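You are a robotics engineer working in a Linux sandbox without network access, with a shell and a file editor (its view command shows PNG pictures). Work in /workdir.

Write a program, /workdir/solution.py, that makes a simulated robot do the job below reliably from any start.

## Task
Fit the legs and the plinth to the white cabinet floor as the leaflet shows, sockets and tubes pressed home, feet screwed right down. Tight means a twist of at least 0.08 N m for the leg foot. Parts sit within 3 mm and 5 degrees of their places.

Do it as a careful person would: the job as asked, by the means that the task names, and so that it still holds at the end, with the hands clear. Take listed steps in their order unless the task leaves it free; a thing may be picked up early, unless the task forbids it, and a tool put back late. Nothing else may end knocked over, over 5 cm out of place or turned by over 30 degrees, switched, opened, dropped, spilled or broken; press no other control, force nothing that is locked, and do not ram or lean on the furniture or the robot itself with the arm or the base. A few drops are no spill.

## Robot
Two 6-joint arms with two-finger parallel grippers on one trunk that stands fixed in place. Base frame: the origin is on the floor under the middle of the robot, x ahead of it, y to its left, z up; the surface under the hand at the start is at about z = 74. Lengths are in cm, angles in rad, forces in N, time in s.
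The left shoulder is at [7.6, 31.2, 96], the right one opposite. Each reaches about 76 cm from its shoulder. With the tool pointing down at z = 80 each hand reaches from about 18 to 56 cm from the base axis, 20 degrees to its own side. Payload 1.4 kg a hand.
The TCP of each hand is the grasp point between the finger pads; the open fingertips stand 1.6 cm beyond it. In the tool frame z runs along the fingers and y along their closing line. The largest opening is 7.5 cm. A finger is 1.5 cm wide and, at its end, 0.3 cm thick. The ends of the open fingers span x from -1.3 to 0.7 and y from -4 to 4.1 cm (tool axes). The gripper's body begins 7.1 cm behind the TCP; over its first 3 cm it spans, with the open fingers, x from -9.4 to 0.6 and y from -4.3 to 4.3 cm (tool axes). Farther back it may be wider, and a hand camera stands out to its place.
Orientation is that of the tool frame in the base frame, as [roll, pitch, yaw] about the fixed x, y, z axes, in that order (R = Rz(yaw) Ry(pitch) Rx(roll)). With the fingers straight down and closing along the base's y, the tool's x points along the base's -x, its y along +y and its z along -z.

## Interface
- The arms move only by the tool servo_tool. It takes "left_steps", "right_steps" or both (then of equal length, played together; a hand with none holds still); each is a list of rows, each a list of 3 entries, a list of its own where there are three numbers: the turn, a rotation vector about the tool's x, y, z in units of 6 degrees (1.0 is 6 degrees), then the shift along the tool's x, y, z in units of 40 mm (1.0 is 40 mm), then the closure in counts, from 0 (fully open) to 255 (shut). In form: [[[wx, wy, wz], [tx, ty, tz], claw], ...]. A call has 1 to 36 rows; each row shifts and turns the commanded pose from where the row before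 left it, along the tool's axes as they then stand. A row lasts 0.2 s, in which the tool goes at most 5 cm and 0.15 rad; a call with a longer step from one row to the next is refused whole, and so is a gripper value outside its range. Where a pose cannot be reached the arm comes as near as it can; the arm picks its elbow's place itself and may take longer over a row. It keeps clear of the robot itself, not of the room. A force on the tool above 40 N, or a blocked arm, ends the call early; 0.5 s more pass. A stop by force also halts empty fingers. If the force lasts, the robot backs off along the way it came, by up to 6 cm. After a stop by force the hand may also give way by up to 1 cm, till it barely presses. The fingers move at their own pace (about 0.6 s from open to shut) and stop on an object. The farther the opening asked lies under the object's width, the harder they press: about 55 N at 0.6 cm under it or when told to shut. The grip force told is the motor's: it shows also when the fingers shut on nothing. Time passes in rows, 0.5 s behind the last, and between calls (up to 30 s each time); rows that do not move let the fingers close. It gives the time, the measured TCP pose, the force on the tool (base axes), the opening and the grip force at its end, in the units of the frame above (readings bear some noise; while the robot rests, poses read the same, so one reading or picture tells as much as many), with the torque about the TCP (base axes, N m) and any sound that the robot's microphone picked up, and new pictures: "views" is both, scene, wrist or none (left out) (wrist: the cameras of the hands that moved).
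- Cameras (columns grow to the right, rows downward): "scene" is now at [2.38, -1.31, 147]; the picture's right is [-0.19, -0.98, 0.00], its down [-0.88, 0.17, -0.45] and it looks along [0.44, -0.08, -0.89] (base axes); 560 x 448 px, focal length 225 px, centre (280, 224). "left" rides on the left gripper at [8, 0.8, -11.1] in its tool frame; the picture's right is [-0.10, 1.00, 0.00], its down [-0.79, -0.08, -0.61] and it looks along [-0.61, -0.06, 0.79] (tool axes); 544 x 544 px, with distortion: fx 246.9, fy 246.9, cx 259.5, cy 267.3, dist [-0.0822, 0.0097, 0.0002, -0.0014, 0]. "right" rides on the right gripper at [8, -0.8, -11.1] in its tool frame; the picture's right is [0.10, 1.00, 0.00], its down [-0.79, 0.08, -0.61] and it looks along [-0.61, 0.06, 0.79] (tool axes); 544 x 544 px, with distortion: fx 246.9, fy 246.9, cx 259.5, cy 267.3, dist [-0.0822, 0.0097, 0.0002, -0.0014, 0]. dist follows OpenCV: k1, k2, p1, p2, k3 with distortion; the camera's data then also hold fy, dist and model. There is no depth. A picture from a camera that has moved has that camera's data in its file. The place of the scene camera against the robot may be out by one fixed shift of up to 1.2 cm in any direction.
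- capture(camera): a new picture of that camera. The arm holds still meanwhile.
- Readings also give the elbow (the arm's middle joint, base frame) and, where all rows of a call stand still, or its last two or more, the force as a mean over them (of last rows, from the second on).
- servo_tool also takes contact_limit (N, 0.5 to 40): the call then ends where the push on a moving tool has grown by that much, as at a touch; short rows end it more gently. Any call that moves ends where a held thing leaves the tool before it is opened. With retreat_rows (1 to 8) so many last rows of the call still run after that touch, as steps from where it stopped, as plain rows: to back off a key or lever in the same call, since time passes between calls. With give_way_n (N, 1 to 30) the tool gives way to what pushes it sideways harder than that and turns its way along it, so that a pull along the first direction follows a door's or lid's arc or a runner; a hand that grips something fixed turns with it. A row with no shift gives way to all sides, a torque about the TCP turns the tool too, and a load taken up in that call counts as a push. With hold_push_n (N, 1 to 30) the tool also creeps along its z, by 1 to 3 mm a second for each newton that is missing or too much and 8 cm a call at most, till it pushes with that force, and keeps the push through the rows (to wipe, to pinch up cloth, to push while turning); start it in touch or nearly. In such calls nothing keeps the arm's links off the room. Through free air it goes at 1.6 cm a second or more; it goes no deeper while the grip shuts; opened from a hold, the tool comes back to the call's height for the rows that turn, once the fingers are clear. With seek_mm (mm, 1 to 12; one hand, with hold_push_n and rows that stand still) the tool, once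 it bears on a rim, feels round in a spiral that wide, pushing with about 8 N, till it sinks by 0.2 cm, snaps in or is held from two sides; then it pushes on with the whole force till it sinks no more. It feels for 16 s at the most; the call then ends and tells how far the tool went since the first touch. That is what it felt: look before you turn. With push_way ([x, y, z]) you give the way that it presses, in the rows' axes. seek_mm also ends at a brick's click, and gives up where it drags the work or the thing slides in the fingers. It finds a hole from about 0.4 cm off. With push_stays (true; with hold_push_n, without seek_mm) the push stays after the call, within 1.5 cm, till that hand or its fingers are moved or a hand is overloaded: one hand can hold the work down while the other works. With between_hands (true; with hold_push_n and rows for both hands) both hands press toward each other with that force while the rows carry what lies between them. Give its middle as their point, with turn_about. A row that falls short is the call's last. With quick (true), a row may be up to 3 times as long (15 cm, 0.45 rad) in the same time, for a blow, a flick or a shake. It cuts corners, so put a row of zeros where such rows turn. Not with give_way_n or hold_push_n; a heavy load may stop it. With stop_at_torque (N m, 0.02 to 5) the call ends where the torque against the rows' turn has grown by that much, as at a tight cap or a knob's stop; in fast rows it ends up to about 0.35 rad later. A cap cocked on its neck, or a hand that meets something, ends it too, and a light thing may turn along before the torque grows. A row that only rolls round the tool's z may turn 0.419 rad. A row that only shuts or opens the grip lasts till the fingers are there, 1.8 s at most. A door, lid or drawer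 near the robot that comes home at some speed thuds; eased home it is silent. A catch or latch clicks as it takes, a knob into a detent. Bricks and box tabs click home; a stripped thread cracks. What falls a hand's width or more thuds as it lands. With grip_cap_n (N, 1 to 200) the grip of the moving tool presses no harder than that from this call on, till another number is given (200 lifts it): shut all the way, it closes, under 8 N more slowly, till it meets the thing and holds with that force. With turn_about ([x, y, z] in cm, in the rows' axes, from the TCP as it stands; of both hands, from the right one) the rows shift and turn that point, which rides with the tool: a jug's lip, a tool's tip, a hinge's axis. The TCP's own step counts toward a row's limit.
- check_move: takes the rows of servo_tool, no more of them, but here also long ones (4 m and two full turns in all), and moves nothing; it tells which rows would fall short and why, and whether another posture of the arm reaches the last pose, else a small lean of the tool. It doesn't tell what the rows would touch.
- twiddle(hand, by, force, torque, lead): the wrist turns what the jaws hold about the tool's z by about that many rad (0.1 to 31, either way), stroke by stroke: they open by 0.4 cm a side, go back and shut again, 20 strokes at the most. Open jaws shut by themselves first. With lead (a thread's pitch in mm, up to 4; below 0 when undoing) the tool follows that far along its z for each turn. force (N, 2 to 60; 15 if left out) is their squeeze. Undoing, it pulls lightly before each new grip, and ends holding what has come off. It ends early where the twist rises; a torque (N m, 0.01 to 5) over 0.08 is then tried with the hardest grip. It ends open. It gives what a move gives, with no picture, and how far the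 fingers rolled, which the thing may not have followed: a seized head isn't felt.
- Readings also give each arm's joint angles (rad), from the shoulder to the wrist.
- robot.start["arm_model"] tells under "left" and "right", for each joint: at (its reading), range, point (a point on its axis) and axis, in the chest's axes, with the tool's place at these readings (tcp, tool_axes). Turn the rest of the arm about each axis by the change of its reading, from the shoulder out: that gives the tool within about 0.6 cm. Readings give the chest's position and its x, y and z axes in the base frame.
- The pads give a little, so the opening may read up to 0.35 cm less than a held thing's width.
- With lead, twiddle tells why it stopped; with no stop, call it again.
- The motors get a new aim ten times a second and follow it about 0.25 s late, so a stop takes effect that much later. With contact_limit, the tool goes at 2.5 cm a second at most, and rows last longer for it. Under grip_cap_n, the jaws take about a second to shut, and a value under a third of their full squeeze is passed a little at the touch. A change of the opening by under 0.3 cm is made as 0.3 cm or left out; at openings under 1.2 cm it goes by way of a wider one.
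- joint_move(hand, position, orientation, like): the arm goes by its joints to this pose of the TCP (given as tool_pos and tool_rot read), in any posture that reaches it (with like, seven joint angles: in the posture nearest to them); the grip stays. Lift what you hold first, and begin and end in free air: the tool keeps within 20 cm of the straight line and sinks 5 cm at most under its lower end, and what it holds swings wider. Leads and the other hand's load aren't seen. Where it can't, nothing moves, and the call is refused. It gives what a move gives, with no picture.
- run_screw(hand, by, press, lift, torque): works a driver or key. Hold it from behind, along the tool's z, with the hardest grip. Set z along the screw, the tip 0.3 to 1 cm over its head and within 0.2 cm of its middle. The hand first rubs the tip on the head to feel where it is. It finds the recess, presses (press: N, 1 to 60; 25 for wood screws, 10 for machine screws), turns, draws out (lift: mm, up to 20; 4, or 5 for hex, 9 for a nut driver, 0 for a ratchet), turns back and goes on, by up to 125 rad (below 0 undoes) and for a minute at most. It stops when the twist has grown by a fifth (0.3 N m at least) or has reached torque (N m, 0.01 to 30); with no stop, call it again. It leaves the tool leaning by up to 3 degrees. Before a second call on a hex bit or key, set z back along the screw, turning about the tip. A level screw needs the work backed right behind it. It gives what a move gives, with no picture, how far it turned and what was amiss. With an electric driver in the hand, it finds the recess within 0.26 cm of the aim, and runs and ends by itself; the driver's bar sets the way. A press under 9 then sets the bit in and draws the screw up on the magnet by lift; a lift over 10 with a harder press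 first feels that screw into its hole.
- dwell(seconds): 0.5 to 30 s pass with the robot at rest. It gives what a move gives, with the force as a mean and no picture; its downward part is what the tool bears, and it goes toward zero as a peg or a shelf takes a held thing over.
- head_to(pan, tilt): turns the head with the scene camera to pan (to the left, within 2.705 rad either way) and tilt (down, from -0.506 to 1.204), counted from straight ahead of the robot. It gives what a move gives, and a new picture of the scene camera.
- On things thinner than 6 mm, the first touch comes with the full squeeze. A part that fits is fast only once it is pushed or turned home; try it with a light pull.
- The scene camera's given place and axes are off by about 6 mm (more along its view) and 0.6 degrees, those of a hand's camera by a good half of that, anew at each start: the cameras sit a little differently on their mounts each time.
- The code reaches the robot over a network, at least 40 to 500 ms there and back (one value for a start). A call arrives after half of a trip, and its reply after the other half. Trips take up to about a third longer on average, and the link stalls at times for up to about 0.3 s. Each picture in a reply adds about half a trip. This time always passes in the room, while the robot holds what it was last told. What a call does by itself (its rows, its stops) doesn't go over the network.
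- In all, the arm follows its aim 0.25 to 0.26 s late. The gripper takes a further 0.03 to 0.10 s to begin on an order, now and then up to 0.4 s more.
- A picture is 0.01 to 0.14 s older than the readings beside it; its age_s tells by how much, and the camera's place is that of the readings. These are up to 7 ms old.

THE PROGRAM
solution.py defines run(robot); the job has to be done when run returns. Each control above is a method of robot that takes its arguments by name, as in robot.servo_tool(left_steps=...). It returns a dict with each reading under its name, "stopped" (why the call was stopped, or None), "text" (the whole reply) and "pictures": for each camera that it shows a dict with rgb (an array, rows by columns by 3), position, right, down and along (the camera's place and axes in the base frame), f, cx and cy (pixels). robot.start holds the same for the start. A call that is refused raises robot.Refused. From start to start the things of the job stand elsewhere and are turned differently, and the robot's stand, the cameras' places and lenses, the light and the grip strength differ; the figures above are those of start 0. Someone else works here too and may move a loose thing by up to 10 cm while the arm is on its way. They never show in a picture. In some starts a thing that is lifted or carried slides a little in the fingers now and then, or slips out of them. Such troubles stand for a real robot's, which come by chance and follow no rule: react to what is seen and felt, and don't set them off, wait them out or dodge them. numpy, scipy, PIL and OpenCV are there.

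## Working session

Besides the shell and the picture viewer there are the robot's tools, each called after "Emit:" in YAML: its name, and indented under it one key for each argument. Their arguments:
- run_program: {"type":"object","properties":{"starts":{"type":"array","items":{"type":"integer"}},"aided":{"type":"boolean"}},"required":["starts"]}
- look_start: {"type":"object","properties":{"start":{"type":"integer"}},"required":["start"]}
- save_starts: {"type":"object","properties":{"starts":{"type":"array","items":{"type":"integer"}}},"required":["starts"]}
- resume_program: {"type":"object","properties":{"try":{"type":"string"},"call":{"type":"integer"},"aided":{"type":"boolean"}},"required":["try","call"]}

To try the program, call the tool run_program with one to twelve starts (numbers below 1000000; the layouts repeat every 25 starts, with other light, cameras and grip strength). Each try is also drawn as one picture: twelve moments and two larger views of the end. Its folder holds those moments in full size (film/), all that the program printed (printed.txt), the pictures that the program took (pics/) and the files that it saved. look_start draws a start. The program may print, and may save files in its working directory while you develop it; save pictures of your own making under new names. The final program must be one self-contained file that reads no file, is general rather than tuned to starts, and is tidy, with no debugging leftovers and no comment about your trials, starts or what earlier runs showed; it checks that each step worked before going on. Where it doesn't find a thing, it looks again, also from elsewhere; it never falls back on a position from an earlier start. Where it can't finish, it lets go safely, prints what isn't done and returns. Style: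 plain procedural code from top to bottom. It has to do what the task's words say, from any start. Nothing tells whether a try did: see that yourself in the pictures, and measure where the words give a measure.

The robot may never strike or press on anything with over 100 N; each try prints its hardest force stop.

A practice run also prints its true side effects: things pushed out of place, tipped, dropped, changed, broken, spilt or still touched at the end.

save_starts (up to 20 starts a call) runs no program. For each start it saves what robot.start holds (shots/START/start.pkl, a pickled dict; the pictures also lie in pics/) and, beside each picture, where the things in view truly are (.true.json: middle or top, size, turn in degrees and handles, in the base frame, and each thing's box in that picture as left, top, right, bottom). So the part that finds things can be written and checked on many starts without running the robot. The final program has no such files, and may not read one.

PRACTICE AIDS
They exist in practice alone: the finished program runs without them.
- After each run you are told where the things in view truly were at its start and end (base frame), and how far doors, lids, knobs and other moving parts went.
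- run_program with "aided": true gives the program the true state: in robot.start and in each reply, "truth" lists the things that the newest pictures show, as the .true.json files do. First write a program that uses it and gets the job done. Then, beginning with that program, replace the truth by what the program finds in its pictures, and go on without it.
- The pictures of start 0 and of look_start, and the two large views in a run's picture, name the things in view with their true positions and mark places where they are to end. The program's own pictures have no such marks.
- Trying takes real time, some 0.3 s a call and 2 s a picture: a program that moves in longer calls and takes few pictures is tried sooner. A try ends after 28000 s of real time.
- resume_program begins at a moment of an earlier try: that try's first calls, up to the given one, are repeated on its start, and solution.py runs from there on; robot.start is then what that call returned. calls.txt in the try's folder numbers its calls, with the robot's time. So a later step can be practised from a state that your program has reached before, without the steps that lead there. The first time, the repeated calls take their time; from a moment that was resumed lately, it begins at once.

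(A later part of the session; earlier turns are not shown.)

Emit:
run_program:
  starts: [10,3,2,19]
  aided: true

```text
start 10: the program ran to its end; ended at 622 s after 200 calls; force stops 0; side effects: unit tube2 is still touched; picture: runs/019_start10/film.png
truly, at the start (base frame, cm): plinth clip middle [44.0, -47.9, 75.7], turned -18.0 degrees; plinth clip middle [47.7, -33.3, 75.7], turned -8.0 degrees; plinth board middle [39.0, -40.6, 78.9], turned -180.0 degrees; leg socket middle [31.0, 22.8, 75.6], turned -96.0 degrees; leg tube middle [54.5, 25.9, 75.6], turned -113.0 degrees; leg foot middle [28.1, -49.6, 75.7], turned -59.0 degrees; leg socket middle [31.8, 37.1, 75.6], turned -142.0 degrees; leg tube middle [47.8, 24.5, 78.2], turned -80.0 degrees; leg foot middle [62.9, -16.0, 75.7], turned 160.0 degrees; leg socket middle [39.7, 23.7, 75.6], turned -67.0 degrees; leg tube middle [63.2, 41.0, 75.6], turned 159.0 degrees; leg foot middle [50.6, -24.9, 75.7], turned 115.0 degrees; leg socket middle [48.0, 37.4, 75.6], turned 138.0 degrees; leg tube middle [54.2, 51.8, 75.6], turned -155.0 degrees; leg foot middle [21.4, -10.7, 75.7], turned -75.0 degrees; cabinet floor middle [39.5, 1.0, 74.9], turned -90.0 degrees
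truly, at the end (base frame, cm): plinth clip middle [44.0, -47.9, 75.7], turned -18.0 degrees; plinth clip middle [47.7, -33.3, 75.7], turned -8.0 degrees; plinth board middle [39.0, -40.6, 78.9], turned -180.0 degrees; leg socket middle [44.6, 11.5, 76.5], turned -90.0 degrees; leg tube middle [44.6, 11.5, 80.4], turned -125.0 degrees; leg foot middle [28.1, -49.6, 75.7], turned -59.0 degrees; leg socket middle [31.0, -9.6, 76.5], turned -180.0 degrees; leg tube middle [44.7, -9.5, 80.4], turned -61.0 degrees; leg foot middle [62.9, -16.0, 75.7], turned 160.0 degrees; leg socket middle [44.7, -9.5, 76.4], turned -180.0 degrees; leg tube middle [63.2, 40.9, 75.6], turned 70.0 degrees; leg foot middle [50.6, -24.9, 75.7], turned 115.0 degrees; leg socket middle [30.9, 11.4, 76.4], turned 90.0 degrees; leg tube middle [30.9, -9.6, 80.5], turned -59.0 degrees; leg foot middle [21.4, -10.7, 75.7], turned -75.0 degrees; leaflet middle [74.6, 12.2, 87.3], turned -97.0 degrees

start 3: the program ran to its end; ended at 744 s after 252 calls; force stops 0; side effects: unit tube3 is still touched; picture: runs/019_start3/film.png
truly, at the start (base frame, cm): plinth clip middle [54.0, -37.7, 75.7], turned 24.0 degrees; plinth clip middle [61.5, -47.1, 75.7], turned -69.0 degrees; plinth board middle [44.0, -55.6, 78.9], turned -180.0 degrees; leg socket middle [30.3, 10.0, 75.6], turned 58.0 degrees; leg tube middle [62.8, 10.0, 75.6], turned 45.0 degrees; leg foot middle [48.5, -47.2, 75.7], turned -168.0 degrees; leg socket middle [30.4, 19.7, 75.6], turned -94.0 degrees; leg tube middle [54.0, 9.6, 75.6], turned -73.0 degrees; leg foot middle [26.7, -41.8, 75.7], turned -33.0 degrees; leg socket middle [45.6, 13.5, 75.6], turned 176.0 degrees; leg tube middle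 [57.0, 19.7, 75.6], turned 150.0 degrees; leg foot middle [26.9, -35.1, 75.7], turned 170.0 degrees; leg socket middle [41.1, 24.2, 75.6], turned 96.0 degrees; leg tube middle [43.7, 35.2, 75.6], turned -57.0 degrees; leg foot middle [52.5, -64.9, 75.7], turned -64.0 degrees; cabinet floor middle [44.5, -14.0, 74.9], turned -90.0 degrees
truly, at the end (base frame, cm): plinth clip middle [54.0, -37.7, 75.7], turned 24.0 degrees; plinth clip middle [61.5, -47.1, 75.7], turned -69.0 degrees; plinth board middle [44.0, -55.6, 78.9], turned -180.0 degrees; leg socket middle [49.9, -23.6, 78.6], turned 30.0 degrees; leg tube middle [62.8, 10.0, 75.6], turned 45.0 degrees; leg foot middle [48.5, -47.2, 75.7], turned -168.0 degrees; leg socket middle [36.0, -24.5, 77.3], turned -90.0 degrees; leg foot middle [26.7, -41.8, 75.7], turned -33.0 degrees; leg socket middle [49.7, -3.5, 76.6], turned 0.0 degrees; leg tube middle [67.0, 19.6, 75.6], turned 90.0 degrees; leg foot middle [26.9, -35.1, 75.7], turned 170.0 degrees; leg socket middle [36.0, -3.5, 76.7], turned 90.0 degrees; leg tube middle [50.1, -24.1, 82.5], turned 150.0 degrees; leg foot middle [52.5, -64.9, 75.7], turned -64.0 degrees; cabinet floor middle [44.5, -14.1, 75.4], turned -90.0 degrees; leaflet middle [79.3, -17.6, 87.3], turned -92.0 degrees

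start 2: the program ran to its end; ended at 596 s after 167 calls; force stops 0; side effects: none; picture: runs/019_start2/film.png
truly, at the start (base frame, cm): plinth clip middle [68.7, -12.0, 75.7], turned -175.0 degrees; plinth clip middle [66.3, -35.9, 75.7], turned -105.0 degrees; plinth board middle [49.0, -45.6, 78.9], turned -180.0 degrees; leg socket middle [34.6, 23.5, 75.6], turned -11.0 degrees; leg tube middle [53.9, 21.8, 75.6], turned 87.0 degrees; leg foot middle [49.1, -53.1, 75.7], turned 129.0 degrees; leg socket middle [46.4, 38.5, 75.6], turned 142.0 degrees; leg tube middle [66.4, 23.5, 75.6], turned 41.0 degrees; leg foot middle [56.6, -26.5, 75.7], turned -152.0 degrees; leg socket middle [46.9, 16.3, 75.6], turned -14.0 degrees; leg tube middle [60.6, 32.2, 75.6], turned 134.0 degrees; leg foot middle [28.9, -33.8, 75.7], turned 60.0 degrees; leg socket middle [43.3, 28.1, 75.6], turned 3.0 degrees; leg tube middle [65.5, 46.1, 75.6], turned 40.0 degrees; leg foot middle [53.3, -39.3, 75.7], turned -98.0 degrees; cabinet floor middle [49.5, -4.0, 74.9], turned -90.0 degrees
truly, at the end (base frame, cm): plinth clip middle [68.7, -12.0, 75.7], turned -175.0 degrees; plinth clip middle [66.3, -35.9, 75.7], turned -105.0 degrees; plinth board middle [49.0, -45.6, 78.9], turned -180.0 degrees; leg socket middle [54.7, -14.5, 76.4], turned -90.0 degrees; leg tube middle [41.5, -4.2, 77.4], turned -90.0 degrees; leg socket middle [41.0, -14.5, 76.5], turned 0.0 degrees; leg tube middle [66.4, 23.5, 75.6], turned 41.0 degrees; leg foot middle [56.6, -26.5, 75.7], turned -152.0 degrees; leg socket middle [54.7, 6.5, 76.5], turned 0.0 degrees; leg tube middle [60.6, 32.2, 75.6], turned 134.0 degrees; leg socket middle [41.1, 6.5, 76.5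], turned 180.0 degrees; leg tube middle [65.5, 46.1, 75.6], turned 40.0 degrees; leg foot middle [53.3, -39.3, 75.7], turned -98.0 degrees; cabinet floor middle [49.5, -4.0, 74.9], turned -90.0 degrees

start 19: the program ran to its end; ended at 857 s after 285 calls; force stops 0; side effects: unit tube2 is still touched; picture: runs/019_start19/film.png
truly, at the start (base frame, cm): plinth clip middle [65.6, -37.7, 75.7], turned 1.0 degrees; plinth clip middle [79.5, -37.9, 75.7], turned 46.0 degrees; plinth board middle [54.0, -55.6, 78.9], turned -180.0 degrees; leg socket middle [40.3, 10.9, 75.6], turned -122.0 degrees; leg tube middle [69.9, 6.6, 75.6], turned 141.0 degrees; leg foot middle [51.3, -32.8, 75.7], turned -2.0 degrees; leg socket middle [42.3, 30.2, 75.6], turned -156.0 degrees; leg tube middle [62.0, 16.6, 78.2], turned -90.0 degrees; leg foot middle [34.0, -12.1, 75.7], turned -115.0 degrees; leg socket middle [53.5, 9.1, 75.6], turned 66.0 degrees; leg tube middle [61.1, 28.9, 75.6], turned -79.0 degrees; leg foot middle [34.3, -32.6, 75.7], turned 134.0 degrees; leg socket middle [53.4, 21.4, 75.6], turned 69.0 degrees; leg tube middle [80.5, 28.1, 75.6], turned 48.0 degrees; leg foot middle [35.2, -44.8, 75.7], turned 90.0 degrees
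truly, at the end (base frame, cm): plinth clip middle [65.6, -37.7, 75.7], turned 1.0 degrees; plinth clip middle [79.5, -37.9, 75.7], turned 46.0 degrees; plinth board middle [54.0, -55.6, 78.9], turned -180.0 degrees; leg socket middle [59.6, -24.4, 76.5], turned -180.0 degrees; leg tube middle [69.9, 6.6, 75.6], turned 141.0 degrees; leg foot middle [51.3, -32.8, 75.7], turned -2.0 degrees; leg socket middle [45.9, -3.4, 76.5], turned -180.0 degrees; leg tube middle [59.6, -24.5, 80.4], turned -98.0 degrees; leg foot middle [34.0, -12.1, 75.7], turned -115.0 degrees; leg socket middle [45.9, -24.4, 76.5], turned 0.0 degrees; leg tube middle [59.4, -3.3, 80.6], turned -7.0 degrees; leg foot middle [34.3, -32.6, 75.7], turned 134.0 degrees; leg socket middle [59.6, -3.4, 76.5], turned 0.0 degrees; leg tube middle [80.5, 28.1, 75.6], turned 48.0 degrees; leg foot middle [35.2, -44.8, 75.7], turned 90.0 degrees; cabinet floor middle [54.4, -13.9, 74.9], turned -90.0 degrees
```

```bash
cd /workdir && wc -l src/*.py exp/dev.py && ls runs | tail -20
```

```text
   86 src/a_head.py
  133 src/b_arm.py
  126 src/c_motion.py
  179 src/d_parts.py
  164 src/e_camera.py
   91 src/f_fit.py
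  290 src/g_find.py
  184 src/h_plan.py
  192 src/i_look.py
  107 src/j_hand.py
  126 src/k_job.py
   21 src/z_run.py
   91 exp/dev.py
 1790 total
011_start10
012_start10
013_start10
014_start10
015_start13
015_start16
015_start19
015_start20
015_start4
015_start6
015_start8
015_start9
016_start13
017_start13
018_start13
018_start20
019_start10
019_start19
019_start2
019_start3
```

```bash
cd /workdir && cat src/a_head.py src/b_arm.py src/c_motion.py
```

```text
"""Fit four legs and the plinth to the cabinet floor, in the order of the leaflet.

Lengths are in cm, angles in rad, forces in N. Poses are 4 x 4 matrices in the work
frame: its origin is on the table under the middle of the cabinet floor, x points to
the plinth's side and z up.
"""
from itertools import product
from types import SimpleNamespace

import cv2
import numpy as np
from numpy.lib.stride_tricks import sliding_window_view
from numpy.linalg import inv, norm
from scipy.spatial.transform import Rotation

DEG = np.pi / 180
X, Y, Z = np.eye(3)

class Record(SimpleNamespace):
    """Named values; a record equals only itself."""
    __eq__, __ne__, __hash__ = object.__eq__, object.__ne__, object.__hash__


job = Record()


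class Setback(Exception):
    """A step did not work out; look again and start it anew."""


# ---------------------------------------------------------------- geometry

def unit(v):
    return v / np.maximum(norm(v, axis=-1, keepdims=True), 1e-9)


def shift(v):
    v = np.asarray(v, float)
    T = np.zeros(v.shape[:-1] + (4, 4)) + np.eye(4)
    T[..., :3, 3] = v
    return T


def turn(axis, angle=1.0):
    w = np.asarray(axis, float) * np.asarray(angle, float)[..., None]
    T = shift(w * 0)
    T[..., :3, :3] = Rotation.from_rotvec(w.reshape(-1, 3)).as_matrix().reshape(w.shape + (3,))
    return T


def frame(x, y, z, origin):
    T = shift(origin)
    u, _, vt = np.linalg.svd(np.stack([x, y, z], -1))
    T[..., :3, :3] = u @ vt
    return T


def apply(T, points):
    return points @ np.swapaxes(T[..., :3, :3], -1, -2) + T[..., None, :3, 3]


def spot(T, point=(0, 0, 0)):
    return T[..., :3, :3] @ np.asarray(point, float) + T[..., :3, 3]


def nudged(T, step):
    """T shifted by step[:3] and turned about its own origin by step[3:], in outer axes."""
    moved = turn(step[..., 3:]) @ T
    moved[..., :3, 3] = T[..., :3, 3] + step[..., :3]
    return moved


def step_to(A, B):
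    """The step that nudges A onto B."""
    return np.r_[spot(B) - spot(A), Rotation.from_matrix(B[:3, :3] @ A[:3, :3].T).as_rotvec()]


def lean(T):
    return np.arccos(np.clip(T[..., 2, 2], -1, 1))


def jacobian(function, x, h=1e-4):
    y = function(x)
    return y, np.stack([(function(x + d) - y) / h for d in np.eye(len(x)) * h], -1)


# ---------------------------------------------------------------- the arm's model

LINKS = np.array([[2, 0, 0], [0, 0, 26.4], [24.5, 0, 6], [7.4, 0, 0], [0, 0, 0], [16.63, 0, -4.4]])
AXES = np.array([Z, Y, Y, Y, Z, X])
FLANGE = turn(Y, 90 * DEG)
DOWN = turn(Y, 180 * DEG)
LOWEST = np.array([-2.0, -1.5, -1.24, -1.52, -1.5, -2.04])
HIGHEST = np.array([2.0, 2.04, 1.46, 1.52, 1.5, 2.04])
STIFFNESS = np.array([80, 80, 80, 10, 10, 10])                 # N m / rad
FRICTION = np.array([6, 8, 8, 18, 17, 14]) * 1e-3              # lag of a moving joint, rad
LOAD_FRICTION = np.array([2, 2, 2, 8, 8, 8]) * 1e-3            # and its growth, rad / N m
DAMPING = np.array([0.05, 0.05, 0.05, 0.15, 0.12, 0.1])        # s
BACKLASH = np.array([0.18, 0.08, 0.01, 0.05, 0.13, 0.08]) * DEG
MASSES = np.array([0, 1.47, 0.98, 0.47, 0.4, 0.7])
ROW_TIME = 0.2

# What is learnt anew in each job: joint zeros, pose of the shoulder, pose of the camera on
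# its mount, and the flex of the joints.
ERROR_MEAN = np.r_[np.zeros(10), -0.9 * DEG, np.zeros(7), np.array([0, .04, .04, .35, .3, 0]) * DEG]
ERROR_SPREAD = np.r_[np.array([.5, .5, .5, 3, 3, 3]) * DEG, 2, 2, 1, np.array([.3, .4, 1]) * DEG,
                     .25, .25, .25, np.full(3, .3 * DEG), np.array([.01, .01, .02, .1, .1, .01]) * DEG]


def joint_frames(q):
    """The frames of the six joints and of the tool, from the shoulder."""
    frames, T = [], np.eye(4)
    turns = turn(AXES, q)
    for j in range(6):
        frames.append(T @ turns[..., j, :, :])
        T = frames[-1] @ shift(LINKS[j])
    return np.stack(frames + [T @ FLANGE], -3)


def joint_angles(T):
    """Joint angles for tool poses given from the shoulder; nan where out of reach."""
    wrist = spot(T, [-4.4, 0, -16.63])
    swing = np.arctan2(wrist[..., 1], wrist[..., 0])
    M = turn(Z, -swing) @ T @ FLANGE.T
    pitch = np.arctan2(-M[..., 2, 0], M[..., 0, 0])
    out = norm(wrist[..., :2], axis=-1) - 2 - 7.4 * np.cos(pitch)
    up = wrist[..., 2] + 7.4 * np.sin(pitch)
    upper, fore = norm(LINKS[1]), norm(LINKS[2])
    cosine = (out ** 2 + up ** 2 - upper ** 2 - fore ** 2) / (2 * upper * fore)
    bend = np.arccos(np.where(abs(cosine) <= 1, cosine, np.nan))
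    shoulder = np.arctan2(out, up) - np.arctan2(fore * np.sin(bend), upper + fore * np.cos(bend))
    elbow = bend - np.arctan2(LINKS[2, 0], LINKS[2, 2])
    return np.stack([swing, shoulder, elbow, pitch - shoulder - elbow,
                     np.arcsin(np.clip(M[..., 1, 0], -1, 1)),
                     np.arctan2(-M[..., 1, 2], M[..., 1, 1])], -1)


def joint_rates(q, point=(0, 0, 0)):
    """How a point of the tool shifts, and the tool turns, with each joint (6 x 6)."""
    frames = joint_frames(q)
    axes = np.einsum("jab,jb->ja", frames[:6, :3, :3], AXES)
    return np.c_[np.cross(axes, spot(frames[6], point) - spot(frames[:6])), axes].T


def weight_torque(q):
    frames = joint_frames(q)
    origins = spot(frames)
    middles = (origins[:6] + origins[1:]) / 2
    middles[4:] = origins[4] + np.outer([2, 8], frames[6, :3, 2])
    axes = np.einsum("jab,jb->ja", frames[:6, :3, :3], AXES)
    levers = np.array([MASSES[j:] @ (middles[j:] - origins[j]) for j in range(6)])
    return np.sum(np.cross(levers, -0.0981 * Z) * axes, 1)


def shoulder_pose(arm, errors=None):
    return nudged(arm.shoulder, (arm.errors if errors is None else errors)[6:12])


def tool_pose(arm, q=None):
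    return shoulder_pose(arm) @ joint_frames(arm.q if q is None else q)[..., 6, :, :]


def posture(arm, T, margin=0.05):
    """The arm's true joint angles for tool poses; nan where it can't take them."""
    q = joint_angles(inv(shoulder_pose(arm)) @ T)
    motor = q - arm.errors[:6]
    within = np.all((motor > LOWEST + margin) & (motor < HIGHEST - margin), -1)
    return np.where(within[..., None], q, np.nan)


def true_angles(arm, errors):
    torque = weight_torque(arm.motor) - arm.effort
    return arm.motor + errors[:6] + errors[18:] * torque - BACKLASH * arm.way


def camera_pose(arm, errors):
    tool = shoulder_pose(arm, errors) @ joint_frames(true_angles(arm, errors))[6]
    return tool @ nudged(arm.mount, errors[12:18])


def read_pose(reply, hand):
    T = shift(reply[hand + "_tool_pos"])
    T[:3, :3] = Rotation.from_euler("xyz", reply[hand + "_tool_rot"]).as_matrix()
    return T


def given_camera(picture):
    return frame(picture["right"], picture["down"], picture["along"], picture["position"])


def read_arm(arm, reply):
    """Take over a reply's readings; the tool's pose is told more finely than the joints."""
    a = reply[arm.name + "_joint angles"]
    motor = np.array([-arm.side * a[0], a[1], a[3] - np.pi / 2, a[4],
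                      arm.side * (a[5] - np.pi / 2), -arm.side * a[6]])
    weights = np.array([100, 100, 100, 2000, 2000, 2000])
    miss = step_to(joint_frames(motor)[6], inv(arm.root) @ read_pose(reply, arm.name)) * weights
    rates = joint_rates(motor) * weights[:, None]
    motor += np.linalg.solve(rates.T @ rates + 1e6 * np.eye(6), rates.T @ miss)
    if arm.motor is not None:
        arm.way = np.clip(arm.way + (motor - arm.motor) / np.maximum(BACKLASH, 0.002), -1, 1)
    arm.motor = motor
    arm.q = true_angles(arm, arm.errors)
    arm.opening = reply[arm.name + "_gripper_width"]
    arm.reply = reply


def make_arm(name, side):
    start = job.robot.start
    arm = Record(
        name=name, side=side, root=shift([6, 30 * side, 96]), shoulder=shift([6, 30 * side, 96]),
        mount=inv(read_pose(start, name)) @ given_camera(start["pictures"][name]),
        errors=ERROR_MEAN.copy(), doubt=np.diag(ERROR_SPREAD ** 2), lag=np.zeros((2, 6)),
        motor=None, way=np.zeros(6), effort=np.zeros(6), claw=0, load=None, grip=None)
    read_arm(arm, start)
    arm.command = arm.motor.copy()
    return arm


# ---------------------------------------------------------------- driving the joints

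def closure(opening):
    return int(np.clip(round(255 * (1 - opening / 7.5)), 0, 255))


def command_rows(arm, commands):
    """servo_tool's rows for a run of motor commands; long steps are split up."""
    rows, last = [], arm.command
    for command in commands:
        pieces = 1
        while True:
            between = np.linspace(last, command, pieces + 1)
            poses = joint_frames(between)[:, 6]
            steps = inv(poses[:-1]) @ poses[1:]
            turns = Rotation.from_matrix(steps[:, :3, :3]).as_rotvec()
            if norm(turns, axis=1).max() < 0.145 and norm(spot(steps), axis=1).max() < 4.8:
                break
            pieces += 1
        for w, t, q in zip(turns, spot(steps), between[1:]):
            rows.append(([(w / (6 * DEG)).tolist(), (t / 4).tolist(), arm.claw], q))
        last = command
    return rows


def take_up_command(arm):
    """After a stop the commanded pose is unknown: set it to where the tool is."""
    arm.command = np.clip(arm.motor, LOWEST, HIGHEST)
    T = arm.root @ joint_frames(arm.command)[6]
    arm.effort = np.zeros(6)
    try:
        read_arm(arm, job.robot.joint_move(
            hand=arm.name, position=spot(T).tolist(), like=arm.reply[arm.name + "_joint angles"],
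            orientation=Rotation.from_matrix(T[:3, :3]).as_euler("xyz").tolist()))
    except job.robot.Refused:
        pass


def send(arm, commands, picture=False):
    rows = command_rows(arm, np.clip(commands, LOWEST, HIGHEST))
    while rows:
        batch, rows = rows[:36], rows[36:]
        reply = job.robot.servo_tool(**{arm.name + "_steps": [row for row, _ in batch]},
                                     views="wrist" if picture and not rows else "none")
        arm.command = batch[-1][1]
        read_arm(arm, reply)
        job.heard += str(reply.get("heard") or "")
        if reply["stopped"] or "out of reach" in reply["text"]:
            take_up_command(arm)
            raise Setback(f"the {arm.name} arm was stopped: {reply['stopped'] or 'out of reach'}")


def motor_command(arm, q, way, effort):
    """The command that brings the joints to q, moving them this way against their friction."""
    torque = weight_torque(q) - effort
    lag = FRICTION + LOAD_FRICTION * abs(torque) + np.where(way > 0, arm.lag[0], arm.lag[1])
    return q - arm.errors[:6] - arm.errors[18:] * torque + way * (lag + BACKLASH) + effort / STIFFNESS


def effort_for(arm, q, wrench=np.zeros(6), point=(0, 0, 0)):
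    """Joint torques that bear the load and exert a wrench (N, N cm) at a point of the tool."""
    effort = joint_rates(q, point).T @ np.ravel(np.reshape(wrench, (2, 3)) @ shoulder_pose(arm)[:3, :3])
    if arm.load:
        effort += joint_rates(q, spot(arm.grip))[2] * arm.load.kind.weight
    return effort / 100


def follow(arm, path, rest=2, picture=False, learn=True):
    """Go through free air along a run of postures, one a row."""
    commands, last, way = [], arm.q, np.zeros(6)
    turned_at = arm.q.copy()
    for q in list(path) + [path[-1]] * rest:
        new_way = np.where(abs(q - last) > 1e-4, np.sign(q - last), way)
        turned_at = np.where(new_way != way, last, turned_at)
        way = new_way
        arm.effort = effort_for(arm, q)
        commands.append(motor_command(arm, q, way, arm.effort) + DAMPING * (q - last) / ROW_TIME)
        last = q
    send(arm, commands, picture)
    if learn and rest >= 2:
        short = np.clip((last - arm.q) * way, -0.01, 0.01)
        telling = (abs(last - turned_at) > 0.012) | (short > 0)
        arm.lag += 0.5 * short * telling * np.array([way > 0, way < 0])
        arm.lag = np.clip(arm.lag, -0.012, 0.02)


def eased(rows):
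    """Shares of a way, row by row, that start and end gently."""
    t = np.arange(1, rows + 1) / rows
    return t * t * (3 - 2 * t)


def straight_path(arm, goal, speed, start=None):
    start = tool_pose(arm) if start is None else start
    step = step_to(start, goal)
    rows = int(max(norm(step[:3]), 20 * norm(step[3:])) / (speed * ROW_TIME)) + 2
    path = posture(arm, nudged(start, np.outer(eased(rows), step)), 0.0)
    if np.isnan(path[-1]).any():
        raise Setback("a pose is out of reach")
    return path[~np.isnan(path).any(1)]


def upward_path(arm, rise):
    """Straight up by this much, or as far as the arm reaches."""
    poses = shift(np.outer(eased(int(rise / 1.2) + 2) * rise, Z)) @ tool_pose(arm)
    path = np.vstack([arm.q, posture(arm, poses, -0.03)])
    return path[~np.isnan(path[:, 0])]


def glide(arm, goal, speed=5.0, **options):
    follow(arm, straight_path(arm, goal, speed), **options)


def swing_path(start, goal):
    poses = joint_frames(np.linspace(start, goal, 9))[:, 6]
    steps = np.array([step_to(a, b) for a, b in zip(poses, poses[1:])])
    rows = int(8 * max(norm(steps[:, :3], axis=1).max() / 4.0, norm(steps[:, 3:], axis=1).max() / 0.125)) + 3
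    speeds = np.minimum(np.minimum(np.arange(1, rows + 1), np.arange(rows, 0, -1) - 0.3), 3)
    return start + np.outer(np.cumsum(speeds) / speeds.sum(), goal - start)


def set_fingers(arm, opening, rows=2, picture=False):
    arm.claw = closure(opening)
    send(arm, [arm.command] * rows, picture)
```

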